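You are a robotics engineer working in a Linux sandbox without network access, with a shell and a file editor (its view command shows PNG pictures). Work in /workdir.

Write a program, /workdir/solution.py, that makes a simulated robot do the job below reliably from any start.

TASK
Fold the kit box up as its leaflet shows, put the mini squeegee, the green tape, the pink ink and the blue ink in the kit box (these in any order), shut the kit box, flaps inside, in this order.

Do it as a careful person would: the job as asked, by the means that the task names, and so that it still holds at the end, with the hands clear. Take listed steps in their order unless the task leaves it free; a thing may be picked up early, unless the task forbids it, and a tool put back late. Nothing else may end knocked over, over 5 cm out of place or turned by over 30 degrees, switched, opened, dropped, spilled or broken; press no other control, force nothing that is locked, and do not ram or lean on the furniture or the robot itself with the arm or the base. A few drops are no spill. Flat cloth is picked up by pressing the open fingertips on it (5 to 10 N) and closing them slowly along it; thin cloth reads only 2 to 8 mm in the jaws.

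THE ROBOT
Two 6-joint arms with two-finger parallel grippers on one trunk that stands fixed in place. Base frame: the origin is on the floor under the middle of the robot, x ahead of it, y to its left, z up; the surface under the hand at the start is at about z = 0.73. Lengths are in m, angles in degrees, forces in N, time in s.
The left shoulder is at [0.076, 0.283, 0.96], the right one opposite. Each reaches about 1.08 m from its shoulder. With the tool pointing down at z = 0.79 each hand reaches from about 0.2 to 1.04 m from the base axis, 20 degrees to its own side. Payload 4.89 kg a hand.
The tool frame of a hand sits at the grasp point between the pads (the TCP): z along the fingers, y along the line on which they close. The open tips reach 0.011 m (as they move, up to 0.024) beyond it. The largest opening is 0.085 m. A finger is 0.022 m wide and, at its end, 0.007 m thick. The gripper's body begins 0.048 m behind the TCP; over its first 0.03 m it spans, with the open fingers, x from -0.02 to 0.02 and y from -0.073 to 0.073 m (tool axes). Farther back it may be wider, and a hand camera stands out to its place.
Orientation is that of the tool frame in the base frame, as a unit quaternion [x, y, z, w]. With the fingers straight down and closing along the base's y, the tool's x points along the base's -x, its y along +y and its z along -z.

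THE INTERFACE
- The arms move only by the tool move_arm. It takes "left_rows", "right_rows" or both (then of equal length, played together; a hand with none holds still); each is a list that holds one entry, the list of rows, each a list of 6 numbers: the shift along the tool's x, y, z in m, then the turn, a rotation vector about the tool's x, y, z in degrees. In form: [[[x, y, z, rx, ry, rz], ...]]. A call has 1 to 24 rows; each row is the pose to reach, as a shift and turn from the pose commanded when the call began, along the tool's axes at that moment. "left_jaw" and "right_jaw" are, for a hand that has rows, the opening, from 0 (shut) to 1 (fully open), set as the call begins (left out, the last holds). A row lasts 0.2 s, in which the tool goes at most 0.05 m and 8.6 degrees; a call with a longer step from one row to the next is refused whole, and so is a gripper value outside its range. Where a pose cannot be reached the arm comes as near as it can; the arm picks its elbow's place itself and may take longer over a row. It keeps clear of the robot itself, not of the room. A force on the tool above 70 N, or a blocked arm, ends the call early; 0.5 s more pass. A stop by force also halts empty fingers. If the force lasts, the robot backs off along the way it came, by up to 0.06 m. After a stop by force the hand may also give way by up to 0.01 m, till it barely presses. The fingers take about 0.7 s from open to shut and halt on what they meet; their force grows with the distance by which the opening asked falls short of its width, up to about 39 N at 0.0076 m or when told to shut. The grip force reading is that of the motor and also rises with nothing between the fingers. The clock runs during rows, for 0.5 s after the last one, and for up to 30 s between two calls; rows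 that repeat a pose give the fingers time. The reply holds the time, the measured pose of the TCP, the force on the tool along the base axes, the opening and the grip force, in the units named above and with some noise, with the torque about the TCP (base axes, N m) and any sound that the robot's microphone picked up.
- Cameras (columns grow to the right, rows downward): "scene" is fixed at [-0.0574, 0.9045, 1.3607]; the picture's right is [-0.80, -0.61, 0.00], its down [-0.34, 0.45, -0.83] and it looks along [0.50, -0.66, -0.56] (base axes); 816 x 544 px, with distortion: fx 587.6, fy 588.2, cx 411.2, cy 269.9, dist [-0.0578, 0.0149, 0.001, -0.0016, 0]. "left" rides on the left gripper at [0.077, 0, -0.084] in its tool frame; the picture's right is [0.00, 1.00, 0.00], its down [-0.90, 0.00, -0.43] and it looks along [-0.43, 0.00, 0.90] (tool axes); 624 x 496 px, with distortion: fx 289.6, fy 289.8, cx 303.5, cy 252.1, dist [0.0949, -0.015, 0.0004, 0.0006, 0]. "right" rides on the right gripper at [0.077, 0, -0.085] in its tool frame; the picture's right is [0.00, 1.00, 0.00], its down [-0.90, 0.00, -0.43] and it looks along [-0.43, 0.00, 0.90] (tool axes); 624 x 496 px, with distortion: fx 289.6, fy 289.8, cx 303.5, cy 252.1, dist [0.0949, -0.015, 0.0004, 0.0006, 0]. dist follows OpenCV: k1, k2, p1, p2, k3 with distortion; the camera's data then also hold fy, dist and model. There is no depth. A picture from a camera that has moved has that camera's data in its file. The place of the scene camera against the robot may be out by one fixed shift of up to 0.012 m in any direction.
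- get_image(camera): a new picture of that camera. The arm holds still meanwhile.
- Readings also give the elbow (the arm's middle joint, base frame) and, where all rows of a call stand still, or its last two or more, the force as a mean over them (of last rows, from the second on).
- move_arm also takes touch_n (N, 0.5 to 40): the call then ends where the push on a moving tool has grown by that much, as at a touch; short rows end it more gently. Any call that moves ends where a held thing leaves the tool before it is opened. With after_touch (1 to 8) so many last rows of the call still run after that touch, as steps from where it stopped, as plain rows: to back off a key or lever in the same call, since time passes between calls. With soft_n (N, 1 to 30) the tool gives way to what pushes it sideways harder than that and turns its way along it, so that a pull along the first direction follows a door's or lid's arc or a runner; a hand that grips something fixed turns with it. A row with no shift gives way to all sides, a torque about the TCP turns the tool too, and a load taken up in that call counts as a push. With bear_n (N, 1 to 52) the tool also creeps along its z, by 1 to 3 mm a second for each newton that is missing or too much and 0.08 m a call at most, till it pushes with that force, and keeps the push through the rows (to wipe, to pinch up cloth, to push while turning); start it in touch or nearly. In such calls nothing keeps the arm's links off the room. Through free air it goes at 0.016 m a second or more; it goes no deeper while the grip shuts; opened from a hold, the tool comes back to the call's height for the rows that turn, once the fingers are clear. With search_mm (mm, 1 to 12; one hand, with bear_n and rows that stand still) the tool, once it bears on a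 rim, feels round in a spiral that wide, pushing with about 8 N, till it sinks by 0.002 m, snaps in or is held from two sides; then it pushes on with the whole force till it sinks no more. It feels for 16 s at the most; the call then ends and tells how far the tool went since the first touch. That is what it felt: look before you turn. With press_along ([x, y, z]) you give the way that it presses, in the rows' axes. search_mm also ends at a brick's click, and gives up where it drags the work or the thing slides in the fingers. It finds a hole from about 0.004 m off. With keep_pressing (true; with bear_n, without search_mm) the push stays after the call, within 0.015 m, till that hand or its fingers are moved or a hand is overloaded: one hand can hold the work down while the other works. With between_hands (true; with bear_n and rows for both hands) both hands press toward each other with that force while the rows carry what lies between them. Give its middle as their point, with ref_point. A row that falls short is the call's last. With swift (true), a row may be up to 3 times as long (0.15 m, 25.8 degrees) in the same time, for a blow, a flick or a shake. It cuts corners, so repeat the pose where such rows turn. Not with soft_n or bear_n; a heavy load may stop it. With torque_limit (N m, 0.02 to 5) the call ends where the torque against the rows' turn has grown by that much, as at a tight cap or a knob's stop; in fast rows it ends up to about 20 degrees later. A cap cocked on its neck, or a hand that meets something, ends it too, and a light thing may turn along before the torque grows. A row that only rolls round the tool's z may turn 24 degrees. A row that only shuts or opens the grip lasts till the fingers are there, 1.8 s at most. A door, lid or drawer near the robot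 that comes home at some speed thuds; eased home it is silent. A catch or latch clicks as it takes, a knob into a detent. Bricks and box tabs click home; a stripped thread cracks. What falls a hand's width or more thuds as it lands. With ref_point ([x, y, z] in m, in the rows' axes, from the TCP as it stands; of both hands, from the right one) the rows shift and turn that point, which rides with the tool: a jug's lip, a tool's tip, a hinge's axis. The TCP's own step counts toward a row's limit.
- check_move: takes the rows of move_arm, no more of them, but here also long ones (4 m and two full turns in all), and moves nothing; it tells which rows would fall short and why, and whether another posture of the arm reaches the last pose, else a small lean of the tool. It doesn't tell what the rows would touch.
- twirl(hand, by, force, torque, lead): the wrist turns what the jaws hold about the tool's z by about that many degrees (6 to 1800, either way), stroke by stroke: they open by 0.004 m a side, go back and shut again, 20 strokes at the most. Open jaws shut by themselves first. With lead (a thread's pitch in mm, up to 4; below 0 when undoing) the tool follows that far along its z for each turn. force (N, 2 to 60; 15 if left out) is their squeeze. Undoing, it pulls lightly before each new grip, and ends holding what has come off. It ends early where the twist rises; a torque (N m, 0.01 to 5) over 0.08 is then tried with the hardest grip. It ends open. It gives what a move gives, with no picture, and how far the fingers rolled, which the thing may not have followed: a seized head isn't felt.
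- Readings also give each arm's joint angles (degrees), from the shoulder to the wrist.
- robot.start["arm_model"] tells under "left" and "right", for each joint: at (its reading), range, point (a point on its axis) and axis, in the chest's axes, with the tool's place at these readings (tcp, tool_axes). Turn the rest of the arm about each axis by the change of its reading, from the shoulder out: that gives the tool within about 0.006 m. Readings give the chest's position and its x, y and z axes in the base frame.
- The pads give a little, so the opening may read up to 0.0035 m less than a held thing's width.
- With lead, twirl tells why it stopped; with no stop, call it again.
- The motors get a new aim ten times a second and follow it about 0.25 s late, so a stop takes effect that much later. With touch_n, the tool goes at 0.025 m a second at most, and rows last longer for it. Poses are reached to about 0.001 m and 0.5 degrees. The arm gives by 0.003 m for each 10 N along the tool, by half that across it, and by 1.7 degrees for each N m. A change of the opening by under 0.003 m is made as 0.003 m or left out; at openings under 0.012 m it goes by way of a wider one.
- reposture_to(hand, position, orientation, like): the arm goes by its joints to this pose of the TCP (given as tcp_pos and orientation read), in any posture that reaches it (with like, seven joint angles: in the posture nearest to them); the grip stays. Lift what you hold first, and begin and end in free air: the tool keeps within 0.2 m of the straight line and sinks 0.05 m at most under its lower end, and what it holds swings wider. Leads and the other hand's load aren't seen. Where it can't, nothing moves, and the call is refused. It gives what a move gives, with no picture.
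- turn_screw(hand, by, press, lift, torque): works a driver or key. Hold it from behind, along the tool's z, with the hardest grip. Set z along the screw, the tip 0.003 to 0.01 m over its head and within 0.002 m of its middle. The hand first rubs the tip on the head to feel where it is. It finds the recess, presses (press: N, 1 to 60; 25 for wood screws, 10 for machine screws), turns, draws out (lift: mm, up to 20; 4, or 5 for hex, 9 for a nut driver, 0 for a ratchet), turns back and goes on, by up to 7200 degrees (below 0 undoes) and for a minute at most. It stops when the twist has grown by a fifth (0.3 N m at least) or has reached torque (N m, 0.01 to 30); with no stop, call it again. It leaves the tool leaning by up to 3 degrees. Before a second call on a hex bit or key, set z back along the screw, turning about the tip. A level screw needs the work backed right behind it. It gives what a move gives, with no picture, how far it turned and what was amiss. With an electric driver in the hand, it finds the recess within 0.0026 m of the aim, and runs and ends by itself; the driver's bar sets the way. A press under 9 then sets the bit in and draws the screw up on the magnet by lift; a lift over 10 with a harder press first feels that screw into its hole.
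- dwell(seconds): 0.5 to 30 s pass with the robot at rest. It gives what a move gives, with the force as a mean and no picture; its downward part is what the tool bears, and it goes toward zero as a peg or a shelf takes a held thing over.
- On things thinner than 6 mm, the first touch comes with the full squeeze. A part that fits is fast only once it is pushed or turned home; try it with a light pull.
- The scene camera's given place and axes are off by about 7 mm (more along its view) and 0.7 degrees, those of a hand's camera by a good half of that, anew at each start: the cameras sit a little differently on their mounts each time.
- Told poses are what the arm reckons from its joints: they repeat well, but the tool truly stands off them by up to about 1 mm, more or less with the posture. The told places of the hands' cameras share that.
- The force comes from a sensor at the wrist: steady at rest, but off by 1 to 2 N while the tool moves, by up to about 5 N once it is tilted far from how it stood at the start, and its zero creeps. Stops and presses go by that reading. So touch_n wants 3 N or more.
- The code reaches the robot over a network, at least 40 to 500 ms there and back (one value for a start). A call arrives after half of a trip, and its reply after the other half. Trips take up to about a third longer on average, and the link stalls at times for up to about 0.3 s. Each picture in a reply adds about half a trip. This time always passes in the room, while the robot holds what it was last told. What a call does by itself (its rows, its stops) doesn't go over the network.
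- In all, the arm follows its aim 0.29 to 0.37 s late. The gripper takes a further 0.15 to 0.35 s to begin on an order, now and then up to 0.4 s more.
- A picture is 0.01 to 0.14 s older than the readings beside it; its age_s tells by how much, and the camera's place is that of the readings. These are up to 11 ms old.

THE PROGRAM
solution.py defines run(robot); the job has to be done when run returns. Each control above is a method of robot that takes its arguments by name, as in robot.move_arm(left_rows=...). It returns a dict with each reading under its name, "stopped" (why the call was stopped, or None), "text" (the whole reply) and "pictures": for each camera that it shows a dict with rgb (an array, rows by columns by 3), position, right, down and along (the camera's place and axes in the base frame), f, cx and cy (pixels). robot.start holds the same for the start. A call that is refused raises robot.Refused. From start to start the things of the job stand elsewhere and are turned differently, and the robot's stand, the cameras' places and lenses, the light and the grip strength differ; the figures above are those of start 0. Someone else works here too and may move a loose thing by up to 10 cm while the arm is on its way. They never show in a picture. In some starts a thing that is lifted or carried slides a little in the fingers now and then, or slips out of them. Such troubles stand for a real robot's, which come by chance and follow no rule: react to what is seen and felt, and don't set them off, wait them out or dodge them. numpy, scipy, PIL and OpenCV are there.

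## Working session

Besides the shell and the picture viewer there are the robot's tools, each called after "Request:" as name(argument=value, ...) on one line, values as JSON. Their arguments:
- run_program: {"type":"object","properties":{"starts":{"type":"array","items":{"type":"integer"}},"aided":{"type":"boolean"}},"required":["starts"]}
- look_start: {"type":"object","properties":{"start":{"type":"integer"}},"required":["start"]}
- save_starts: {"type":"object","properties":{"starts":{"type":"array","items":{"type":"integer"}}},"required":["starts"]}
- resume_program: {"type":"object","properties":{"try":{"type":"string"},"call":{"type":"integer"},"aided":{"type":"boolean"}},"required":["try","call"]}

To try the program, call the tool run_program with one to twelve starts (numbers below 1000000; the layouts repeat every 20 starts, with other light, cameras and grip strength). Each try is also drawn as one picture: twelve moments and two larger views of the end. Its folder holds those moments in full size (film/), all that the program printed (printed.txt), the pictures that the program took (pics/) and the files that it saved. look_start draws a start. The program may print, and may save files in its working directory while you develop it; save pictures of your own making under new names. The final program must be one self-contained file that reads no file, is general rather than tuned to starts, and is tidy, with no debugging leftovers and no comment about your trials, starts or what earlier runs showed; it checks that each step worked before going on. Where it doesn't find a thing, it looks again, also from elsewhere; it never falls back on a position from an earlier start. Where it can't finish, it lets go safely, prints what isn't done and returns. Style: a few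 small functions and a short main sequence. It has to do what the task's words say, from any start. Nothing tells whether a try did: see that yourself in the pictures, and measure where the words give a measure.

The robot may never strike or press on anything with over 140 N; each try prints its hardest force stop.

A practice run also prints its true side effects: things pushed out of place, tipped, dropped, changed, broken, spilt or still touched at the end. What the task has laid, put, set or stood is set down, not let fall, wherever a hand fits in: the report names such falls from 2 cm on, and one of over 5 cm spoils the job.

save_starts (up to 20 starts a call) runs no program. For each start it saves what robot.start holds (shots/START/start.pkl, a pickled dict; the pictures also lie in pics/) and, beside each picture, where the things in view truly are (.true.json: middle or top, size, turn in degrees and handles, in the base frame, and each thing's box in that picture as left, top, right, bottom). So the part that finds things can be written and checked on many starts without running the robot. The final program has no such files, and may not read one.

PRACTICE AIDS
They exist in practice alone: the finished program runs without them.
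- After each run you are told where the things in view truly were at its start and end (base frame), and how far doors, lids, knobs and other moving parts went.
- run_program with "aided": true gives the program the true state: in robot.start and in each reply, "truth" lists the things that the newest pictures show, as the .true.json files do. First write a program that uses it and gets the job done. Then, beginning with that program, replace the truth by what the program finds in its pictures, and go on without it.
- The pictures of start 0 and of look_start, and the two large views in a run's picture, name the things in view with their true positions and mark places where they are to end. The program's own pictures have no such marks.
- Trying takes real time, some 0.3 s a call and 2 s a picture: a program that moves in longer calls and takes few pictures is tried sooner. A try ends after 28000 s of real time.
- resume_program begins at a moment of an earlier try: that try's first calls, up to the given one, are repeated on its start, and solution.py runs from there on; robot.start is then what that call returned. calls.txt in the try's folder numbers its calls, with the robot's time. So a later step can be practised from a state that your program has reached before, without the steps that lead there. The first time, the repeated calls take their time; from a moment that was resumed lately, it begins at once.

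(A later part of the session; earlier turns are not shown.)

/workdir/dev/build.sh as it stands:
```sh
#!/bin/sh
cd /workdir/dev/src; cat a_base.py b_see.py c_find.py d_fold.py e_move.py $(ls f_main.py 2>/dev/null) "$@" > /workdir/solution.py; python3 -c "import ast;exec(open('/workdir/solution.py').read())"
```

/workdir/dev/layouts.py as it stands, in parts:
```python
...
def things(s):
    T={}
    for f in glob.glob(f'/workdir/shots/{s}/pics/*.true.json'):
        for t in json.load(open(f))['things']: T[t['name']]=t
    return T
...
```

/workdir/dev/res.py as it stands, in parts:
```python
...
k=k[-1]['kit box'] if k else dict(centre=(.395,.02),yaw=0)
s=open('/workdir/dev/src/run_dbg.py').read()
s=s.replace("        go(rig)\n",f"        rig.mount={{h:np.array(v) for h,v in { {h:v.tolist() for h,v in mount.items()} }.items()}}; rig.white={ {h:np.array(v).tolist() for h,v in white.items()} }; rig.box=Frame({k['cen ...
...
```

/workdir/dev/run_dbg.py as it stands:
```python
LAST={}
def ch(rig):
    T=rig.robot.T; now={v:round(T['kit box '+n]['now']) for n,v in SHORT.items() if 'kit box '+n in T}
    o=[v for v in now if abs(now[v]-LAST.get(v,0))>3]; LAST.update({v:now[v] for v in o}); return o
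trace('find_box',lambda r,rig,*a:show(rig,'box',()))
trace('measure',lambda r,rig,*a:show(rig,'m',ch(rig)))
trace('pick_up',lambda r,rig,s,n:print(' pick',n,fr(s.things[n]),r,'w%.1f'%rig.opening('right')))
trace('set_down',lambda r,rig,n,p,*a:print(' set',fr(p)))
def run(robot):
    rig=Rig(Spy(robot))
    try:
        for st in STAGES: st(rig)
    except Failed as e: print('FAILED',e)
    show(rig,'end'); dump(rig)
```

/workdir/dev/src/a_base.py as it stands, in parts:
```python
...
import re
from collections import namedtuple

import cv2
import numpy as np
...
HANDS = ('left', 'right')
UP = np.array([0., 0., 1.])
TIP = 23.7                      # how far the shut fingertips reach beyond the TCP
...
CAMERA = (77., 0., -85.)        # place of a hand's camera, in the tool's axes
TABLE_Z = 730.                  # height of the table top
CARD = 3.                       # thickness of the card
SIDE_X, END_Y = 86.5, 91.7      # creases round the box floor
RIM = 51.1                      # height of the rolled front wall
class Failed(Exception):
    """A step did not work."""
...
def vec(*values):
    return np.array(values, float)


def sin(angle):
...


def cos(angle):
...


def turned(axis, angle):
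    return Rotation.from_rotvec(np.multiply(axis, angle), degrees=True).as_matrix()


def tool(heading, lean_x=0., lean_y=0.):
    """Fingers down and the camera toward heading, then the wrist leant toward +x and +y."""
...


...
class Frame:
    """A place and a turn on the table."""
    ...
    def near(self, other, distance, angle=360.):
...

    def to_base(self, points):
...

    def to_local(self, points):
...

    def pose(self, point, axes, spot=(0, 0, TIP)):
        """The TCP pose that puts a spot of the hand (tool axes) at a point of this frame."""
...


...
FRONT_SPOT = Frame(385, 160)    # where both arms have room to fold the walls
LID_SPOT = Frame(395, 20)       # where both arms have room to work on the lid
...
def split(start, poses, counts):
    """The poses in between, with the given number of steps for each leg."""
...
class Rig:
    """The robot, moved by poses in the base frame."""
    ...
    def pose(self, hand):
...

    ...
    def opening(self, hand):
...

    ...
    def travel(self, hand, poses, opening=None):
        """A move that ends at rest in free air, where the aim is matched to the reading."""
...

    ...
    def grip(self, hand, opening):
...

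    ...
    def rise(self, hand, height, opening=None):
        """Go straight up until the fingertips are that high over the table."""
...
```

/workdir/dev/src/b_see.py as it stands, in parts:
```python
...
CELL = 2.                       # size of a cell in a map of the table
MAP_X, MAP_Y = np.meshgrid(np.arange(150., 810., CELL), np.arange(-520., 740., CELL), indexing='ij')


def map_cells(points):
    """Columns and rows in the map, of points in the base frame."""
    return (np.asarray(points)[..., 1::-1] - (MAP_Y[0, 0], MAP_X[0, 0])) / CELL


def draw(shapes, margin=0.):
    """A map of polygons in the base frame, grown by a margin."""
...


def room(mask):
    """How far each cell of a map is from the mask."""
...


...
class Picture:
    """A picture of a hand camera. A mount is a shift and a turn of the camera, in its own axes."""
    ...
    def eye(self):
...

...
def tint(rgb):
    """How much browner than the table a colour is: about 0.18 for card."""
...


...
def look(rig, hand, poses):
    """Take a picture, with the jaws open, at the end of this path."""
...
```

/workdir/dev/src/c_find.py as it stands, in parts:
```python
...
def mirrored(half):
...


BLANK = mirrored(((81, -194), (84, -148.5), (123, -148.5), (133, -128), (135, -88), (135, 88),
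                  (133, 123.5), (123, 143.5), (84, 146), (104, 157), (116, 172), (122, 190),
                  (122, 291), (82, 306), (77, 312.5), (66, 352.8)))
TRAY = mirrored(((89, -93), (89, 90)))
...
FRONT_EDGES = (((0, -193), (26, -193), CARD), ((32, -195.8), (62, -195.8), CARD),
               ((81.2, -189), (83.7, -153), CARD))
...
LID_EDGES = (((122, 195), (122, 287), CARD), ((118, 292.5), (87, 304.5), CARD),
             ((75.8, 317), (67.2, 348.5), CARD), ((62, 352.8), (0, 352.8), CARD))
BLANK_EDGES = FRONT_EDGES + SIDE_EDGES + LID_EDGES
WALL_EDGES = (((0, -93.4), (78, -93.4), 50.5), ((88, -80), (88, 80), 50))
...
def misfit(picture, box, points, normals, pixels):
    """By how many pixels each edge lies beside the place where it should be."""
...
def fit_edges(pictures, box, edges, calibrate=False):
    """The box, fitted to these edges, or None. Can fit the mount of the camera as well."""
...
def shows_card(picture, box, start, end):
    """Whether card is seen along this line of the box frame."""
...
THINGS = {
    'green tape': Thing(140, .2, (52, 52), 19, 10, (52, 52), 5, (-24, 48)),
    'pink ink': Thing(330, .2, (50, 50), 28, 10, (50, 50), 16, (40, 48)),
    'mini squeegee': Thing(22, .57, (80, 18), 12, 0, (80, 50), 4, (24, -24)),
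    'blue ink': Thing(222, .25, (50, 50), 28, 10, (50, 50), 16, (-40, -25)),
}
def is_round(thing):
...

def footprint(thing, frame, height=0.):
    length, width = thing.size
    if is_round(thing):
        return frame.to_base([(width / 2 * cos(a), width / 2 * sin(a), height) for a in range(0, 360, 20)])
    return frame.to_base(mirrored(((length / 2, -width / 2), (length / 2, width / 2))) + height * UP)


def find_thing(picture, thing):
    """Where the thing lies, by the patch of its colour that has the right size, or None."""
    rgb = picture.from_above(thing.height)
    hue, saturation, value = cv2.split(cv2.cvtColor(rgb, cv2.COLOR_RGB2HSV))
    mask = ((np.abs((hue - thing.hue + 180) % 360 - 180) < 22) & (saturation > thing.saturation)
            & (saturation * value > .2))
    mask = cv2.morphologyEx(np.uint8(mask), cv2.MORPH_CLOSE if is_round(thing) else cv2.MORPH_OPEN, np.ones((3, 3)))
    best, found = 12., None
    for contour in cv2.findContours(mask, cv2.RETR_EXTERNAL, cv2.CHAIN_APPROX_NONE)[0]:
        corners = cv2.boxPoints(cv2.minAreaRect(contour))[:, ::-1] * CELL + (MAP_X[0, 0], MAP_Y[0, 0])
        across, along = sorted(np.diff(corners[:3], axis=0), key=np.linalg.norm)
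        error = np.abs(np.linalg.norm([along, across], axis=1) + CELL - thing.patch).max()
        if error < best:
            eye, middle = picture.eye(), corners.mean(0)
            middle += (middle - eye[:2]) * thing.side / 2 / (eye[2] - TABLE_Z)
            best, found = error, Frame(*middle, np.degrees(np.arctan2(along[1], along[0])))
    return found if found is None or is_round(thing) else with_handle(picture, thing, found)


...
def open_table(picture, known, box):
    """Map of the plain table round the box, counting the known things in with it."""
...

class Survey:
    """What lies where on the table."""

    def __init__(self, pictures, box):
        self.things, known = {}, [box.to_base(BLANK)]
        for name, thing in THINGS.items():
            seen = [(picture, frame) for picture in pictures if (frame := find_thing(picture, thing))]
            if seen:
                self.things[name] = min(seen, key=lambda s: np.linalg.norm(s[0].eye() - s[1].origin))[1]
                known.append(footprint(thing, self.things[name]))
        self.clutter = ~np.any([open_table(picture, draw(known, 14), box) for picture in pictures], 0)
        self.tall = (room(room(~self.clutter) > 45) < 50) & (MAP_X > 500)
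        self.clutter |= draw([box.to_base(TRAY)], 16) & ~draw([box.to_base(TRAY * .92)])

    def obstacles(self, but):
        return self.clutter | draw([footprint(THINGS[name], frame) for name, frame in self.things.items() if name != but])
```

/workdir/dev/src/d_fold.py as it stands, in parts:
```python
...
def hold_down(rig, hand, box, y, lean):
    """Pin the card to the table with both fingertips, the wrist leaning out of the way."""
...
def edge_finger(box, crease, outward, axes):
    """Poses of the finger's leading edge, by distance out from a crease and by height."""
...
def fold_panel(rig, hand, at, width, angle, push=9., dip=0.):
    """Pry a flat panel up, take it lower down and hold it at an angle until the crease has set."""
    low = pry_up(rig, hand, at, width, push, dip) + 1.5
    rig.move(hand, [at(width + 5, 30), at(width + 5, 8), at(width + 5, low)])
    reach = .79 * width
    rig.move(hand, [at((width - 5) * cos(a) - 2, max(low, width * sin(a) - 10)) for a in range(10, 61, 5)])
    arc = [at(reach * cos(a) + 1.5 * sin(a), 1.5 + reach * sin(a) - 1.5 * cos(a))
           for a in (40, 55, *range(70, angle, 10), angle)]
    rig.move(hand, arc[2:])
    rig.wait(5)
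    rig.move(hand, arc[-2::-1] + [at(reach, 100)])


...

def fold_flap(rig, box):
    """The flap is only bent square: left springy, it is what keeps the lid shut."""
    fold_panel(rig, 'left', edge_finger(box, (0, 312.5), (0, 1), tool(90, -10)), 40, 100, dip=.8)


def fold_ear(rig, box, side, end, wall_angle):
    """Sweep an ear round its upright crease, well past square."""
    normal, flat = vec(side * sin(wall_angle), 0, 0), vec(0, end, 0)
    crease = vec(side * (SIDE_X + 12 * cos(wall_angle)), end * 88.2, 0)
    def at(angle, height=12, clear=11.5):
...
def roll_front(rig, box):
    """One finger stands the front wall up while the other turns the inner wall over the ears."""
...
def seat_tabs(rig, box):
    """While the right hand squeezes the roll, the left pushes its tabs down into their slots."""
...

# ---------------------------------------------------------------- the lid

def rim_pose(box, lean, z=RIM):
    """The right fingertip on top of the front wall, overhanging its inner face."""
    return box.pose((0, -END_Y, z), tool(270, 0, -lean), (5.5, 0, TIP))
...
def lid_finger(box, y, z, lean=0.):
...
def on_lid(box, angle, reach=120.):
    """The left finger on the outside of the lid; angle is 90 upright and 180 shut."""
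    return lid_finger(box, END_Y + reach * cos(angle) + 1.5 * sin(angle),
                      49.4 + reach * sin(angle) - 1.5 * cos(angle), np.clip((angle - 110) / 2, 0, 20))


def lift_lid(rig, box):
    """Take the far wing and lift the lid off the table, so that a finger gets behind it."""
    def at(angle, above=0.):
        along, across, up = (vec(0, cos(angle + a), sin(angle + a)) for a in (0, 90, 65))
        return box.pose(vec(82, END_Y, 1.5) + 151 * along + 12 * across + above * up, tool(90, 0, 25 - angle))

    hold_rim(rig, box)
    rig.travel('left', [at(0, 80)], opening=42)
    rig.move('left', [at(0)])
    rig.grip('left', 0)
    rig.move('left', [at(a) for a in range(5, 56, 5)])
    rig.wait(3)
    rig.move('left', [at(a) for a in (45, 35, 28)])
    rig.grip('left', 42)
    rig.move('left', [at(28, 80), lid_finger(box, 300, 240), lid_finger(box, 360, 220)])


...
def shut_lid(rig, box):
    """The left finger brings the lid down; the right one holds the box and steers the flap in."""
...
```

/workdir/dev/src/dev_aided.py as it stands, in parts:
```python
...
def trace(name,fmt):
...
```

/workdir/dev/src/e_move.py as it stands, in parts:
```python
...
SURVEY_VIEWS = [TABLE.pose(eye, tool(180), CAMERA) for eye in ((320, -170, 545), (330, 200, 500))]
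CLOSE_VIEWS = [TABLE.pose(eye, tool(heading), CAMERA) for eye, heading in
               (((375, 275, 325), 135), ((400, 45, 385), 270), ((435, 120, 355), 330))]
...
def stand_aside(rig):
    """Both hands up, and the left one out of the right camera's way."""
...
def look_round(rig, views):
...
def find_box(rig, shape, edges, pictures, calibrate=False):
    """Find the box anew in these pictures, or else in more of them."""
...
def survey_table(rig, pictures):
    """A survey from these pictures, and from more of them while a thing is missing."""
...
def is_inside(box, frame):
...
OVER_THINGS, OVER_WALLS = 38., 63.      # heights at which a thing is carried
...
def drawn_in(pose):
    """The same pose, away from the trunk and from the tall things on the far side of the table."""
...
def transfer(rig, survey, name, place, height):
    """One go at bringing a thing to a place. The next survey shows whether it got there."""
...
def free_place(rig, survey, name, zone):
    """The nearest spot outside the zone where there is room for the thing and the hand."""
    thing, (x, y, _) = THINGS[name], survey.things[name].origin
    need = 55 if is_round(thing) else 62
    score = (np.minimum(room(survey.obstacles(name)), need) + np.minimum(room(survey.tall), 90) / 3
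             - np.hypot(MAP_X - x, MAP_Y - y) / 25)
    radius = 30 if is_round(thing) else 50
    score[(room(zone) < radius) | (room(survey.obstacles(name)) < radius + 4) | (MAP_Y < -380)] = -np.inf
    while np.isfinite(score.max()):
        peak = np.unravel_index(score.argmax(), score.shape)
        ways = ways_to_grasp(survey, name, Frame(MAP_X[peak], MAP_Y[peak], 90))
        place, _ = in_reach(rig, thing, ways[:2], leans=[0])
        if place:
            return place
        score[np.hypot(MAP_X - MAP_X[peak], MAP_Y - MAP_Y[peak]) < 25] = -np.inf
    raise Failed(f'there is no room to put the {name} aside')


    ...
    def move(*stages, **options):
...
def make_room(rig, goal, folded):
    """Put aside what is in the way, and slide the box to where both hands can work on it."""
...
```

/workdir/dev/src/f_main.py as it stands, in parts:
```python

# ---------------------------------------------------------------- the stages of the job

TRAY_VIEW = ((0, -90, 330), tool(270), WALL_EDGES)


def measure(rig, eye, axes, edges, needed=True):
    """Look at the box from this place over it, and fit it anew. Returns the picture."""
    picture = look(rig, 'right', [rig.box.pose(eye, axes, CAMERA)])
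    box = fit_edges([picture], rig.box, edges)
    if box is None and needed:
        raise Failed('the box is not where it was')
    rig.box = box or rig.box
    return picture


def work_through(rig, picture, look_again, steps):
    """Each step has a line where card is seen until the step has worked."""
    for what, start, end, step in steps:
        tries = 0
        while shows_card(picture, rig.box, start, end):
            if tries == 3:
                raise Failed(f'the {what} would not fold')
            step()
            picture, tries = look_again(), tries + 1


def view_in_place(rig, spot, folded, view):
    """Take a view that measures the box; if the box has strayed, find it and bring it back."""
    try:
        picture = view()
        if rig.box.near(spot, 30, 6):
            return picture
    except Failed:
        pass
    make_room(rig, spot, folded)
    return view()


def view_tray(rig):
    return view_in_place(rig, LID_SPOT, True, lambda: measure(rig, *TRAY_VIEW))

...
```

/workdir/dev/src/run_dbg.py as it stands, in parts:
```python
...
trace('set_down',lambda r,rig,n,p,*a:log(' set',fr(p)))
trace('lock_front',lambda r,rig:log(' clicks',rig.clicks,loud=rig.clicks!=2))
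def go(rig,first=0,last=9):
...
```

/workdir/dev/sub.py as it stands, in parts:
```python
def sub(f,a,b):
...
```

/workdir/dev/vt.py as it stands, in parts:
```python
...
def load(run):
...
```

Request:
run_program(starts=[38], aided=true)

```text
start 38: the program ran to its end; ended at 7 s after 5 calls; force stops 0; side effects: none; picture: runs/082_start38/film.png
truly, at the start (base frame, m): kit box middle [0.354, 0.333, 0.731], turned -10.0 degrees; mini squeegee middle [0.413, 0.036, 0.739], turned -99.0 degrees; kit box inside top [0.354, 0.335, 0.733], turned -10.0 degrees; green tape middle [0.497, -0.111, 0.739], turned 51.0 degrees; kit box right lid wing middle [0.494, 0.541, 0.731], turned to 0.0 degrees (shut 90.0, open 0.0); kit box right back ear middle [0.483, 0.427, 0.731], turned to 0.0 degrees (shut 90.0, open 0.0); kit box lid middle [0.394, 0.556, 0.731], turned to 0.0 degrees (shut 90.0, open 0.0); kit box back wall middle [0.374, 0.447, 0.731], turned to -0.0 degrees (shut 90.0, open 0.0); kit box lid flap middle [0.413, 0.66, 0.731], turned to 0.0 degrees (shut 90.0, open 0.0); letter i block middle [0.505, -0.25, 0.742], turned -110.0 degrees; kit box right side middle [0.463, 0.313, 0.731], turned to 0.0 degrees (shut 90.0, open 0.0); kit box left lid wing middle [0.295, 0.577, 0.731], turned to 0.0 degrees (shut 90.0, open 0.0); kit box left back ear middle [0.266, 0.466, 0.731], turned to 0.0 degrees (shut 90.0, open 0.0); box leaflet middle [0.741, 0.21, 0.863], turned -86.0 degrees; kit box left side middle [0.245, 0.353, 0.731], turned to 0.0 degrees (shut 90.0, open 0.0); kit box right front ear middle [0.441, 0.198, 0.731], turned to -0.0 degrees (shut 90.0, open 0.0)
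truly, at the end (base frame, m): kit box middle [0.354, 0.333, 0.731], turned -10.0 degrees; mini squeegee middle [0.413, 0.036, 0.739], turned -99.0 degrees; kit box inside top [0.354, 0.335, 0.733], turned -10.0 degrees; green tape middle [0.497, -0.111, 0.739], turned 51.0 degrees; box leaflet middle [0.741, 0.21, 0.863], turned -86.0 degrees; kit box right front ear middle [0.441, 0.198, 0.731], turned to -0.0 degrees (shut 90.0, open 0.0); kit box right side middle [0.463, 0.313, 0.731], turned to 0.0 degrees (shut 90.0, open 0.0); letter i block middle [0.505, -0.25, 0.742], turned -110.0 degrees; kit box right back ear middle [0.483, 0.427, 0.731], turned to 0.0 degrees (shut 90.0, open 0.0); kit box front wall middle [0.333, 0.219, 0.731], turned to -0.0 degrees (shut 90.0, open 0.0); kit box wall top middle [0.328, 0.192, 0.731], turned to -0.0 degrees (shut 90.0, open 0.0); kit box inner wall middle [0.323, 0.166, 0.731], turned to 0.0 degrees (shut 90.0, open 0.0); kit box back wall middle [0.374, 0.447, 0.731], turned to -0.0 degrees (shut 90.0, open 0.0); kit box right lid wing middle [0.494, 0.541, 0.731], turned to 0.0 degrees (shut 90.0, open 0.0); type leaflet middle [0.714, -0.51, 0.863], turned -90.0 degrees
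truly, parts that move: kit box right lid wing turns from 90 (shut) to 0 (open) degrees: 0 at the start, 0 to 0 on the way, 0 at the end; kit box right back ear turns from 90 (shut) to 0 (open) degrees: 0 at the start, 0 to 0 on the way, 0 at the end; kit box lid turns from 90 (shut) to 0 (open) degrees: 0 at the start, 0 to 0 on the way, 0 at the end; kit box back wall turns from 90 (shut) to 0 (open) degrees: -0 at the start, -0 to -0 on the way, -0 at the end; kit box lid flap turns from 90 (shut) to 0 (open) degrees: 0 at the start, 0 to 0 on the way, 0 at the end; kit box right side turns from 90 (shut) to 0 (open) degrees: 0 at the start, 0 to 0 on the way, 0 at the end; kit box left lid wing turns from 90 (shut) to 0 (open) degrees: 0 at the start, 0 to 0 on the way, 0 at the end; kit box left back ear turns from 90 (shut) to 0 (open) degrees: 0 at the start, 0 to 0 on the way, 0 at the end
```

```bash
cd /workdir; dev/build.sh; ls runs/082_start38/pics; python3 - <<'E'
import cv2,json,numpy as np,glob
from scipy.spatial.transform import Rotation as R
src=open('/workdir/solution.py').read(); exec(src)
outs=[]
for f in sorted(glob.glob('runs/082_start38/pics/*left.png'))[-2:]:
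    d=json.load(open(f[:-4]+'.json')); d['rgb']=cv2.imread(f)[...,::-1]
    p=Picture(d,np.zeros(6),(255,255,255))
    c=vec(741,210,863); right=vec(cos(-86),sin(-86),0); back=vec(-right[1],right[0],0)
    up=cos(22)*UP+sin(22)*back
    u,v=np.meshgrid(np.arange(-230,230,.4),np.arange(170,-170,-.4))
    outs.append(p.at(c+u[...,None]*right+v[...,None]*up))
cv2.imwrite('/tmp/leaf.png',np.uint8(np.clip(outs[0],0,1)[...,::-1]*255))
E
```

```text
000_left.json
000_left.png
000_right.json
000_right.png
000_scene.json
000_scene.png
003_left.json
003_left.png
006_left.json
006_left.png
```

View /tmp/leaf.png

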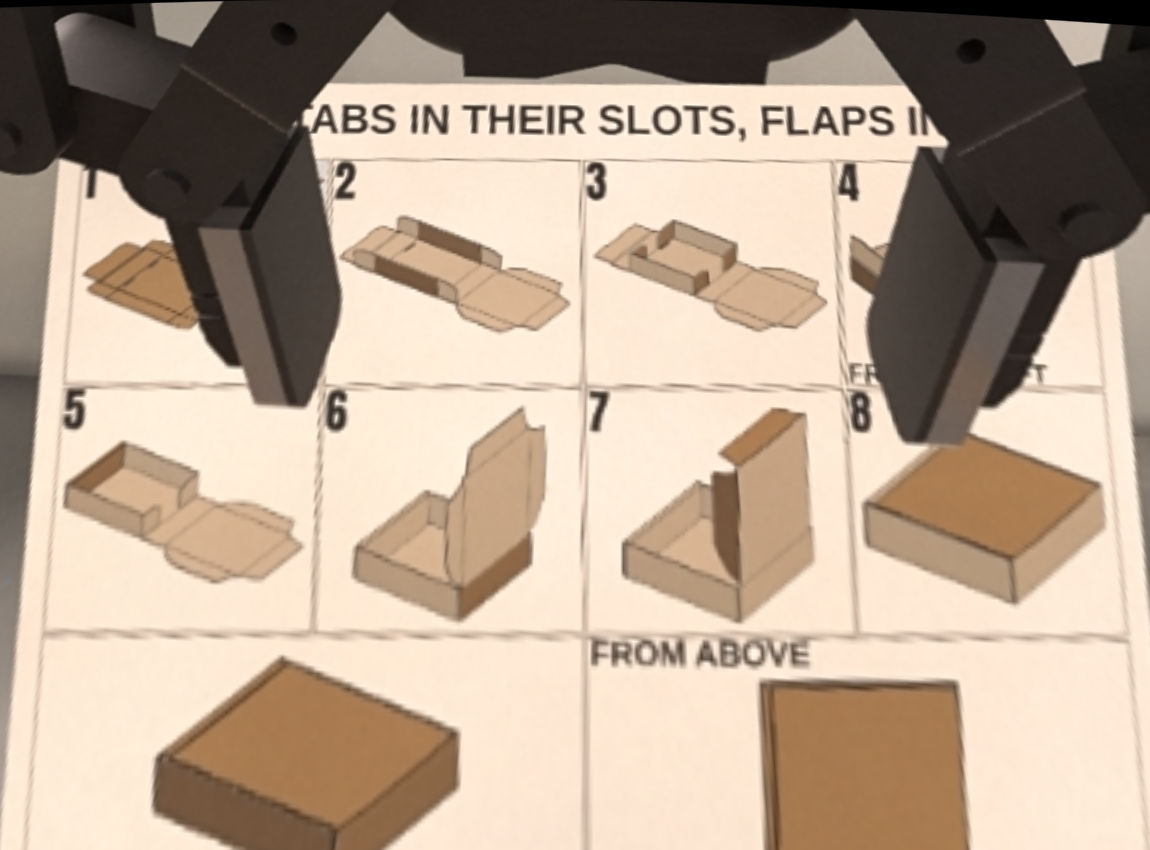

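```bash
cd /workdir/dev; awk 'length>100{print FILENAME":"FNR": "$0}' src/[a-f]_*.py; python3 -m pyflakes /workdir/solution.py 2>&1 | head; python3 -m pycodestyle --version 2>&1 | head -1
```

```text
src/a_base.py:69:         return np.linalg.norm(self.origin - other.origin) < distance and abs(self.yaw - other.yaw) < angle
src/a_base.py:103:         headings = [np.degrees(np.arctan2(axes[1, 0], axes[0, 0])) % 360 for _, axes in (path[-1], pose)]
src/a_base.py:215:         return max(self.pose(hand)[0][2] - free + 5, -.5)     # past its edge there is no table to feel
src/b_see.py:53:         return self.centre + self.focal * np.stack([x * gain + 2 * p1 * x * y + p2 * (rr + 2 * x * x),
src/b_see.py:54:                                                     y * gain + 2 * p2 * x * y + p1 * (rr + 2 * y * y)], -1)
src/c_find.py:28:     card = np.clip(sum(np.clip((tint(rgb) - .1) * 20, -1, 1) * (rgb.max(-1) > .4) for rgb in maps), -1, 1)
src/c_find.py:34:         inside = cv2.fillPoly(np.zeros((2 * half + 1,) * 2, np.float32), [np.int32(corners * 16)], 1, shift=4)
src/c_find.py:78:     return ((pixels - here) * along[:, ::-1] * (-1, 1)).sum(1) / (np.linalg.norm(along, axis=1) + 1e-9)
src/c_find.py:89:         errors = [misfit(picture, Frame(*values[:3]), p + values[3] * n * (1, 0, 0) * (p[:, 2:] > CARD), n, pixels)
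src/c_find.py:133:         return frame.to_base([(width / 2 * cos(a), width / 2 * sin(a), height) for a in range(0, 360, 20)])
src/c_find.py:134:     return frame.to_base(mirrored(((length / 2, -width / 2), (length / 2, width / 2))) + height * UP)
src/c_find.py:143:     mask = cv2.morphologyEx(np.uint8(mask), cv2.MORPH_CLOSE if is_round(thing) else cv2.MORPH_OPEN, np.ones((3, 3)))
src/c_find.py:146:         corners = cv2.boxPoints(cv2.minAreaRect(contour))[:, ::-1] * CELL + (MAP_X[0, 0], MAP_Y[0, 0])
src/c_find.py:184:             seen = [(picture, frame) for picture in pictures if (frame := find_thing(picture, thing))]
src/c_find.py:186:                 self.things[name] = min(seen, key=lambda s: np.linalg.norm(s[0].eye() - s[1].origin))[1]
src/c_find.py:188:         self.clutter = ~np.any([open_table(picture, draw(known, 14), box) for picture in pictures], 0)
src/c_find.py:193:         return self.clutter | draw([footprint(THINGS[name], frame) for name, frame in self.things.items() if name != but])
src/d_fold.py:31:     rig.move(hand, [at(width * cos(a) - push, low - dip + (width - 3) * sin(a)) for a in range(0, 45, 4)])
src/d_fold.py:40:     rig.move(hand, [at((width - 5) * cos(a) - 2, max(low, width * sin(a) - 10)) for a in range(10, 61, 5)])
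src/d_fold.py:169:                       49.4 + reach * sin(angle) - 1.5 * cos(angle), np.clip((angle - 110) / 2, 0, 20))
src/d_fold.py:176:         return box.pose(vec(82, END_Y, 1.5) + 151 * along + 12 * across + above * up, tool(90, 0, 25 - angle))
src/e_move.py:131:     if not rig.move('right', [lifted, drawn_in(lifted), drawn_in(above), above], step=30, laden=True):
src/e_move.py:153:     score[(room(zone) < radius) | (room(survey.obstacles(name)) < radius + 4) | (MAP_Y < -380)] = -np.inf
src/e_move.py:217:     shape, edges, slide = (TRAY, WALL_EDGES, slide_tray) if folded else (BLANK, BLANK_EDGES, slide_blank)
src/f_main.py:74:         *[('side wall', (121 * s, -70, CARD), (121 * s, 40, CARD), lambda s=s: fold_side(rig, rig.box, s)) for s in (1, -1)],
src/f_main.py:75:         *[('front ear', (98 * s, -112, 0), (98 * s, -135, 0), lambda s=s: fold_ear(rig, rig.box, s, -1, 82)) for s in (-1, 1)],
src/f_main.py:88:         *[('back ear', (96 * s, 115, 0), (96 * s, 138, 0), lambda s=s: fold_ear(rig, rig.box, s, 1, 89)) for s in (-1, 1)],
src/f_main.py:89:         *[('wing', (109 * s, 200, CARD), (109 * s, 280, CARD), lambda s=s: fold_wing(rig, rig.box, s)) for s in (1, -1)]])
src/f_main.py:97:         return look(rig, 'left', [lid_finger(rig.box, 360, 230), rig.box.pose((0, 400, 340), tool(90), CAMERA)])
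src/f_main.py:123:         left = [name for name, frame in survey.things.items() if not is_packed(rig.box, name, frame)]
src/f_main.py:133: CLEAR_OF_A_SHUT_BOX = (((94, -75, RIM + 1), (94, -30, RIM + 1)), ((-50, -99, RIM + 1), (50, -99, RIM + 1)),
src/f_main.py:148: STAGES = (('lay the box out', lay_out), ('fold the front', fold_front), ('fold the back', fold_back),
src/f_main.py:158:                 rig.move(hand, [(vec(*position[:2], TABLE_Z + TIP), axes)], step=8, touch_n=5, laden=True)
python3.13: No module named pyflakes
python3.13: No module named pycodestyle
```

```bash
cd /workdir/dev; cp -r src src_bak3; python3 - <<'E'
from sub import sub
A,B,C,D,E_,F='a_base.py','b_see.py','c_find.py','d_fold.py','e_move.py','f_main.py'
sub(A,"""        return np.linalg.norm(self.origin - other.origin) < distance and abs(self.yaw - other.yaw) < angle
""","""        return (np.linalg.norm(self.origin - other.origin) < distance
                and abs(self.yaw - other.yaw) < angle)
""")
sub(A,"""        headings = [np.degrees(np.arctan2(axes[1, 0], axes[0, 0])) % 360 for _, axes in (path[-1], pose)]
""","""        headings = [bearing(axes[:, 0]) % 360 for _, axes in (path[-1], pose)]
""")
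sub(A,"""def turned(axis, angle):""","""def bearing(direction):
    return np.degrees(np.arctan2(direction[1], direction[0]))


def turned(axis, angle):""")
sub(A,"""        return max(self.pose(hand)[0][2] - free + 5, -.5)     # past its edge there is no table to feel
""","""        return max(self.pose(hand)[0][2] - free + 5, -.5)     # the finger may be past the edge
""")
sub(B,"""        return self.centre + self.focal * np.stack([x * gain + 2 * p1 * x * y + p2 * (rr + 2 * x * x),
                                                    y * gain + 2 * p2 * x * y + p1 * (rr + 2 * y * y)], -1)
""","""        across = x * gain + 2 * p1 * x * y + p2 * (rr + 2 * x * x)
        down = y * gain + 2 * p2 * x * y + p1 * (rr + 2 * y * y)
        return self.centre + self.focal * np.stack([across, down], -1)
""")
sub(C,"""    card = np.clip(sum(np.clip((tint(rgb) - .1) * 20, -1, 1) * (rgb.max(-1) > .4) for rgb in maps), -1, 1)
    half = int(np.abs(shape).max() / (2 * CELL)) + 15
    card = cv2.copyMakeBorder(np.float32(card), *[half] * 4, cv2.BORDER_CONSTANT)
""","""    votes = sum(np.clip((tint(rgb) - .1) * 20, -1, 1) * (rgb.max(-1) > .4) for rgb in maps)
    half = int(np.abs(shape).max() / (2 * CELL)) + 15
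    card = np.pad(np.float32(np.clip(votes, -1, 1)), half)
""")
sub(C,"""        inside = cv2.fillPoly(np.zeros((2 * half + 1,) * 2, np.float32), [np.int32(corners * 16)], 1, shift=4)
""","""        inside = np.zeros((2 * half + 1, 2 * half + 1), np.float32)
        cv2.fillPoly(inside, [np.int32(corners * 16)], 1, shift=4)
""")
sub(C,"""    return ((pixels - here) * along[:, ::-1] * (-1, 1)).sum(1) / (np.linalg.norm(along, axis=1) + 1e-9)
""","""    along /= np.linalg.norm(along, axis=1, keepdims=True) + 1e-9
    return ((pixels - here) * along[:, ::-1] * (-1, 1)).sum(1)


def splayed(points, normals, splay):
    \"\"\"The points, with those on top of the side walls moved outward.\"\"\"
    return points + splay * normals * (1, 0, 0) * (points[:, 2:] > CARD)
""")
sub(C,"""        errors = [misfit(picture, Frame(*values[:3]), p + values[3] * n * (1, 0, 0) * (p[:, 2:] > CARD), n, pixels)
""","""        errors = [misfit(picture, Frame(*values[:3]), splayed(p, n, values[3]), n, pixels)
""")
sub(C,"""def footprint(thing, frame, height=0.):
    length, width = thing.size
    if is_round(thing):
        return frame.to_base([(width / 2 * cos(a), width / 2 * sin(a), height) for a in range(0, 360, 20)])
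    return frame.to_base(mirrored(((length / 2, -width / 2), (length / 2, width / 2))) + height * UP)
""","""def footprint(thing, frame):
    x, y = np.divide(thing.size, 2)
    if is_round(thing):
        return frame.to_base([(x * cos(a), y * sin(a), 0) for a in range(0, 360, 20)])
    return frame.to_base(mirrored(((x, -y), (x, y))))
""")
sub(C,"""    mask = cv2.morphologyEx(np.uint8(mask), cv2.MORPH_CLOSE if is_round(thing) else cv2.MORPH_OPEN, np.ones((3, 3)))
""","""    cleaning = cv2.MORPH_CLOSE if is_round(thing) else cv2.MORPH_OPEN
    mask = cv2.morphologyEx(np.uint8(mask), cleaning, np.ones((3, 3)))
""")
sub(C,"""cv2.boxPoints(cv2.minAreaRect(contour))[:, ::-1] * CELL + (MAP_X[0, 0], MAP_Y[0, 0])""","""cv2.boxPoints(cv2.minAreaRect(contour))[:, ::-1] * CELL + MAP_CORNER""")
sub(B,"""    return (np.asarray(points)[..., 1::-1] - (MAP_Y[0, 0], MAP_X[0, 0])) / CELL""","""    return (np.asarray(points)[..., :2] - MAP_CORNER)[..., ::-1] / CELL""")
sub(B,"""indexing='ij')
""","""indexing='ij')
MAP_CORNER = vec(MAP_X[0, 0], MAP_Y[0, 0])
""")
sub(C,"Frame(*middle, np.degrees(np.arctan2(along[1], along[0])))","Frame(*middle, bearing(along))")
sub(C,"""class Survey:
    \"\"\"What lies where on the table.\"\"\"

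    def __init__(self, pictures, box):
        self.things, known = {}, [box.to_base(BLANK)]
        for name, thing in THINGS.items():
            seen = [(picture, frame) for picture in pictures if (frame := find_thing(picture, thing))]
            if seen:
                self.things[name] = min(seen, key=lambda s: np.linalg.norm(s[0].eye() - s[1].origin))[1]
                known.append(footprint(thing, self.things[name]))
        self.clutter = ~np.any([open_table(picture, draw(known, 14), box) for picture in pictures], 0)
""","""def best_sighting(pictures, thing):
    \"\"\"Where the thing lies by the nearest picture that shows it, or None.\"\"\"
    seen = [(np.linalg.norm(picture.eye() - frame.origin), frame)
            for picture in pictures if (frame := find_thing(picture, thing))]
    return min(seen, key=lambda sighting: sighting[0])[1] if seen else None


class Survey:
    \"\"\"What lies where on the table.\"\"\"

    def __init__(self, pictures, box):
        self.things = {name: frame for name, thing in THINGS.items()
                       if (frame := best_sighting(pictures, thing))}
        known = draw([box.to_base(BLANK)] + self.footprints(), 14)
        self.clutter = ~np.any([open_table(picture, known, box) for picture in pictures], 0)
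""")
sub(C,"""    def obstacles(self, but):
        return self.clutter | draw([footprint(THINGS[name], frame) for name, frame in self.things.items() if name != but])""",
"""    def footprints(self, but=None):
        return [footprint(THINGS[name], frame)
                for name, frame in self.things.items() if name != but]

    def obstacles(self, but):
        return self.clutter | draw(self.footprints(but))""")
sub(D,"""    rig.move(hand, [at(width * cos(a) - push, low - dip + (width - 3) * sin(a)) for a in range(0, 45, 4)])
""","""    rig.move(hand, [at(width * cos(a) - push, low - dip + (width - 3) * sin(a))
                    for a in range(0, 45, 4)])
""")
sub(D,"""    rig.move(hand, [at((width - 5) * cos(a) - 2, max(low, width * sin(a) - 10)) for a in range(10, 61, 5)])
""","""    rig.move(hand, [at((width - 5) * cos(a) - 2, max(low, width * sin(a) - 10))
                    for a in range(10, 61, 5)])
""")
sub(D,"""    reach = .79 * width
    rig.move(hand, [at((width - 5)""","""    rig.move(hand, [at((width - 5)""")
sub(D,"""    arc = [at(reach""","""    reach = .79 * width
    arc = [at(reach""")
sub(D,"""    return lid_finger(box, END_Y + reach * cos(angle) + 1.5 * sin(angle),
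                      49.4 + reach * sin(angle) - 1.5 * cos(angle), np.clip((angle - 110) / 2, 0, 20))
""","""    y = END_Y + reach * cos(angle) + 1.5 * sin(angle)
    z = 49.4 + reach * sin(angle) - 1.5 * cos(angle)
    return lid_finger(box, y, z, np.clip((angle - 110) / 2, 0, 20))
""")
sub(D,"""        return box.pose(vec(82, END_Y, 1.5) + 151 * along + 12 * across + above * up, tool(90, 0, 25 - angle))
""","""        point = vec(82, END_Y, 1.5) + 151 * along + 12 * across + above * up
        return box.pose(point, tool(90, 0, 25 - angle))
""")
sub(D,"""def fold_flap(rig, box):
    \"\"\"The flap is only bent square: left springy, it is what keeps the lid shut.\"\"\"
    fold_panel(rig, 'left', edge_finger(box, (0, 312.5), (0, 1), tool(90, -10)), 40, 100, dip=.8)


""","")
sub(D,"""def lift_lid(rig, box):""","""def fold_flap(rig, box):
    \"\"\"The flap is only bent square: left springy, it is what keeps the lid shut.\"\"\"
    rig.travel('left', [lid_finger(box, 360, 110)])
    hold_down(rig, 'right', box, 170, -30)
    fold_panel(rig, 'left', edge_finger(box, (0, 312.5), (0, 1), tool(90, -10)), 40, 100, dip=.8)


def lift_lid(rig, box):""")
sub(D,"""

# ---------------------------------------------------------------- the lid
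""","""

def lock_front(rig, box):
    \"\"\"Roll the front wall over the ears and push until both tabs have clicked into their slots.\"\"\"
    rig.clicks = 0
    roll_front(rig, box)
    for _ in range(3):
        seat_tabs(rig, box)
        if rig.clicks >= 2:
            break
    rig.grip('right', 30)
    rig.rise('right', 110)
    rig.travel('right', [box.pose((0, -160, 200), tool(180))])
    hold_down(rig, 'left', box, 10, 30)


# ---------------------------------------------------------------- the lid
""")
sub(E_,"""    if not rig.move('right', [lifted, drawn_in(lifted), drawn_in(above), above], step=30, laden=True):
""","""    path = [lifted, drawn_in(lifted), drawn_in(above), above]
    if not rig.move('right', path, step=30, laden=True):
""")
sub(E_,"""    need = 55 if is_round(thing) else 62
    score = (np.minimum(room(survey.obstacles(name)), need) + np.minimum(room(survey.tall), 90) / 3
             - np.hypot(MAP_X - x, MAP_Y - y) / 25)
    radius = 30 if is_round(thing) else 50
    score[(room(zone) < radius) | (room(survey.obstacles(name)) < radius + 4) | (MAP_Y < -380)] = -np.inf
""","""    least, ample = (30, 55) if is_round(thing) else (50, 62)
    clearance = room(survey.obstacles(name))
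    score = (np.minimum(clearance, ample) + np.minimum(room(survey.tall), 90) / 3
             - np.hypot(MAP_X - x, MAP_Y - y) / 25)
    score[(room(zone) < least) | (clearance < least + 4) | (MAP_Y < -380)] = -np.inf
""")
sub(E_,"""    shape, edges, slide = (TRAY, WALL_EDGES, slide_tray) if folded else (BLANK, BLANK_EDGES, slide_blank)
""","""    shape, edges = (TRAY, WALL_EDGES) if folded else (BLANK, BLANK_EDGES)
    slide = slide_tray if folded else slide_blank
""")
open('src/f_main.py','w').write('''

# ---------------------------------------------------------------- the stages of the job

# What is folded, the ends of a line where card is seen until it is, and how it is folded.
FRONT_FOLDS = (('right side', (121, -70, CARD), (121, 40, CARD), fold_side, 1),
               ('left side', (-121, -70, CARD), (-121, 40, CARD), fold_side, -1),
               ('left front ear', (-98, -112, 0), (-98, -135, 0), fold_ear, -1, -1, 82),
               ('right front ear', (98, -112, 0), (98, -135, 0), fold_ear, 1, -1, 82),
               ('inner wall', (-60, -137, CARD), (60, -137, CARD), crease_front),
               ('front wall', (-60, -101, 0), (60, -101, 0), lock_front))
BACK_FOLDS = (('left back ear', (-96, 115, 0), (-96, 138, 0), fold_ear, -1, 1, 89),
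              ('right back ear', (96, 115, 0), (96, 138, 0), fold_ear, 1, 1, 89),
              ('right wing', (109, 200, CARD), (109, 280, CARD), fold_wing, 1),
              ('left wing', (-109, 200, CARD), (-109, 280, CARD), fold_wing, -1))
LID_FOLDS = (('flap', (-50, 346, CARD), (50, 346, CARD), fold_flap),
             ('lid', (-50, 296, CARD), (50, 296, CARD), lift_lid),
             ('back wall', (-50, 250, CARD), (50, 250, CARD), raise_back_wall))
CLEAR_OF_A_SHUT_BOX = (((94, -75, RIM + 1), (94, -30, RIM + 1)),
                       ((-50, -99, RIM + 1), (50, -99, RIM + 1)),
                       ((-70, 135, 0), (0, 135, 0)))
TRAY_VIEW = ((0, -90, 330), tool(270), WALL_EDGES)


def measure(rig, eye, axes, edges, needed=True):
    """Look at the box from this place over it, and fit it anew. Returns the picture."""
    picture = look(rig, 'right', [rig.box.pose(eye, axes, CAMERA)])
    box = fit_edges([picture], rig.box, edges)
    if box is None and needed:
        raise Failed('the box is not where it was')
    rig.box = box or rig.box
    return picture


def view_in_place(rig, spot, folded, view):
    """Take a view that measures the box; if the box has strayed, find it and bring it back."""
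    with suppress(Failed):
        picture = view()
        if rig.box.near(spot, 30, 6):
            return picture
    make_room(rig, spot, folded)
    return view()


def view_tray(rig):
    return view_in_place(rig, LID_SPOT, True, lambda: measure(rig, *TRAY_VIEW))


def work_through(rig, picture, look_again, folds):
    """Make each fold, again if need be, until a picture shows that it has worked."""
    for what, start, end, fold, *arguments in folds:
        tries = 0
        while shows_card(picture, rig.box, start, end):
            if tries == 3:
                raise Failed(f'the {what} would not fold')
            fold(rig, rig.box, *arguments)
            picture, tries = look_again(), tries + 1


def lay_out(rig):
    stand_aside(rig)
    find_box(rig, BLANK, BLANK_EDGES, look_round(rig, SURVEY_VIEWS + CLOSE_VIEWS), calibrate=True)
    make_room(rig, FRONT_SPOT, folded=False)


def fold_front(rig):
    def look_again(needed=False):
        return measure(rig, (0, -110, 400), tool(180, 13, -12), FRONT_EDGES + LID_EDGES, needed)

    def hold_and_look():
        rig.travel('right', [rig.box.pose((0, -160, 300), tool(180))])
        hold_down(rig, 'left', rig.box, 10, 30)
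        return look_again(needed=True)

    picture = view_in_place(rig, FRONT_SPOT, False, hold_and_look)
    work_through(rig, picture, look_again, FRONT_FOLDS)


def fold_back(rig):
    def look_again(needed=False):
        return measure(rig, (0, 50, 400), tool(180, 13, -12), WALL_EDGES, needed)

    make_room(rig, LID_SPOT, folded=True)
    rig.travel('right', [rig.box.pose((0, 0, 300), tool(180))])
    hold_down(rig, 'left', rig.box, 235, 30)
    work_through(rig, look_again(needed=True), look_again, BACK_FOLDS)
    rig.rise('left', 110)


def raise_lid(rig):
    def look_again():
        rig.rise('right', 110)
        view_tray(rig)
        over_lid = rig.box.pose((0, 400, 340), tool(90), CAMERA)
        return look(rig, 'left', [lid_finger(rig.box, 360, 230), over_lid])

    work_through(rig, look_again(), look_again, LID_FOLDS)


def place_in(box, name):
    return Frame(*box.to_base((*THINGS[name].place, 0))[:2], box.yaw + 270)


def is_packed(box, name, frame):
    """Whether the thing lies at its place, clear of where the wings and the flap go."""
    corners = box.to_local(footprint(THINGS[name], frame))
    return frame.near(place_in(box, name), 14) and np.abs(corners[:, :2]).max() < 80


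def pack(rig):
    for _ in range(12):
        survey = survey_table(rig, [view_tray(rig)] + look_round(rig, SURVEY_VIEWS[:1]))
        unpacked = [name for name, frame in survey.things.items()
                    if not is_packed(rig.box, name, frame)]
        if not unpacked:
            break
        name = max(unpacked, key=lambda name: is_inside(rig.box, survey.things[name]))
        transfer(rig, survey, name, place_in(rig.box, name), OVER_WALLS)
    missing = unpacked + [name for name in THINGS if name not in survey.things]
    if missing:
        raise Failed('not in the box: ' + ', '.join(missing))


def shut(rig):
    view_tray(rig)
    shut_lid(rig, rig.box)
    stand_aside(rig)
    measure(rig, *TRAY_VIEW, needed=False)
    picture = look(rig, 'right', [rig.box.pose((-110, 20, 220), tool(180, -18), CAMERA)])
    rig.rise('right', 280)
    if any(shows_card(picture, rig.box, *line) for line in CLEAR_OF_A_SHUT_BOX):
        raise Failed('the lid is not down')


STAGES = (('lay the box out', lay_out),
          ('fold the front', fold_front),
          ('fold the back', fold_back),
          ('raise the lid', raise_lid),
          ('put the things in', pack),
          ('shut the box', shut))


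def let_go(rig):
    """Set down what is in the hand, loosen both grips and lift the hands clear."""
    for hand in HANDS:
        try:
            position, axes = rig.aim[hand] = rig.pose(hand)
            if rig.laden and hand == 'right':
                on_table = vec(*position[:2], TABLE_Z + TIP), axes
                rig.move(hand, [on_table], step=8, touch_n=5, laden=True)
                rig.laden = False
            rig.grip(hand, min(85, rig.opening(hand) + 14))
            rig.rise(hand, 200)
        except (Failed, rig.robot.Refused) as trouble:
            print(f'The {hand} hand could not get clear: {trouble}')


def attempt(rig, what, stage):
    for _ in range(3):
        try:
            stage(rig)
            return True
        except (Failed, rig.robot.Refused) as trouble:
            print(f'Could not {what}: {trouble}')
            let_go(rig)
    return False


def run(robot):
    rig = Rig(robot)
    for done, (what, stage) in enumerate(STAGES):
        if not attempt(rig, what, stage):
            print('Not done:', ', '.join(what for what, _ in STAGES[done:]))
            return
    print('The kit box is folded, packed and shut.')
''')
sub(A,"from collections import namedtuple\n","from collections import namedtuple\nfrom contextlib import suppress\n")
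sub('run_dbg.py',"trace('lock_front',lambda r,rig:log(' clicks',rig.clicks,loud=rig.clicks!=2))","trace('lock_front',lambda r,rig,b:log(' clicks',rig.clicks,loud=rig.clicks!=2)); FRONT_FOLDS=FRONT_FOLDS[:-1]+((*FRONT_FOLDS[-1][:3],lock_front),)")
E
./build.sh; awk 'length>100{print FILENAME":"FNR": "$0}' src/[a-f]_*.py; wc -l ../solution.py
python3 - <<'E'
import ast,re,collections
s=open('/workdir/solution.py').read(); t=ast.parse(s)
names=collections.Counter(re.findall(r'[A-Za-z_]\w*',s))
for n in ast.walk(t):
    if isinstance(n,(ast.FunctionDef,ast.ClassDef)) and names[n.name]<2: print('unused',n.name)
    if isinstance(n,ast.Name) and isinstance(n.ctx,ast.Store) and names[n.id]<2: print('unused',n.id)
print(re.findall(r'\n{4,}.*',s))
E
```

```text
1176 ../solution.py
unused run
['\n\n\n\n# ---------------------------------------------------------------- pictures', '\n\n\n\n# ---------------------------------------------------------------- looking round']
```

```bash
cd /workdir/dev; python3 - <<'E'
import glob
for f in sorted(glob.glob('src/[a-f]_*.py')):
    s=open(f).read().strip('\n')+'\n'
    open(f,'w').write(s if 'a_base' in f else '\n\n'+s)
E
./build.sh; python3 - <<'E'
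import re
s=open('/workdir/solution.py').read(); print(re.findall(r'\n{4,}.*',s), len(s.split('\n')))
E
grep -n -B3 -A2 "^# -----" ../solution.py | head -90; ./build.sh dev_aided.py run_dbg.py
```

```text
[] 1176
27-    """A step did not work."""
28-
29-
30:# ---------------------------------------------------------------- geometry
31-
32-def vec(*values):
--
90-LID_SPOT = Frame(395, 20)       # where both arms have room to work on the lid
91-
92-
93:# ---------------------------------------------------------------- the arms
94-
95-def split(start, poses, counts):
--
227-        self.travel(hand, [(position + lift * UP, axes)], opening)
228-
229-
230:# ---------------------------------------------------------------- pictures
231-
232-CELL = 2.                       # size of a cell in a map of the table
--
318-    return Picture(data, rig.mount[hand], rig.white[hand])
319-
320-
321:# ---------------------------------------------------------------- finding the box
322-
323-def mirrored(half):
--
431-    return np.mean((tint(colours) > .11) & (brown(colours) > .12)) > .25
432-
433-
434:# ---------------------------------------------------------------- finding the things
435-
436-# Hue and least saturation of the coloured part, its size, its height and the depth of its side;
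--
527-        return self.clutter | draw(self.footprints(but))
528-
529-
530:# ---------------------------------------------------------------- folding
531-
532-def hold_down(rig, hand, box, y, lean):
--
667-    hold_down(rig, 'left', box, 10, 30)
668-
669-
670:# ---------------------------------------------------------------- the lid
671-
672-def rim_pose(box, lean, z=RIM):
--
763-    rig.rise('left', 150)
764-
765-
766:# ---------------------------------------------------------------- looking round
767-
768-SURVEY_VIEWS = [TABLE.pose(eye, tool(180), CAMERA) for eye in ((320, -170, 545), (330, 200, 500))]
--
808-    return np.abs(box.to_local(frame.origin)[:2]).max() < SIDE_X
809-
810-
811:# ---------------------------------------------------------------- moving the things
812-
813-OVER_THINGS, OVER_WALLS = 38., 63.      # heights at which a thing is carried
--
925-    raise Failed(f'there is no room to put the {name} aside')
926-
927-
928:# ---------------------------------------------------------------- making room
929-
930-NOOK = mirrored(((110, -182), (110, -140)))     # room for a finger at the front of the blank
--
1000-    raise Failed('no room could be made for the box')
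1001-
1002-
1003:# ---------------------------------------------------------------- the stages of the job
1004-
1005-# What is folded, the ends of a line where card is seen until it is, and how it is folded.
```

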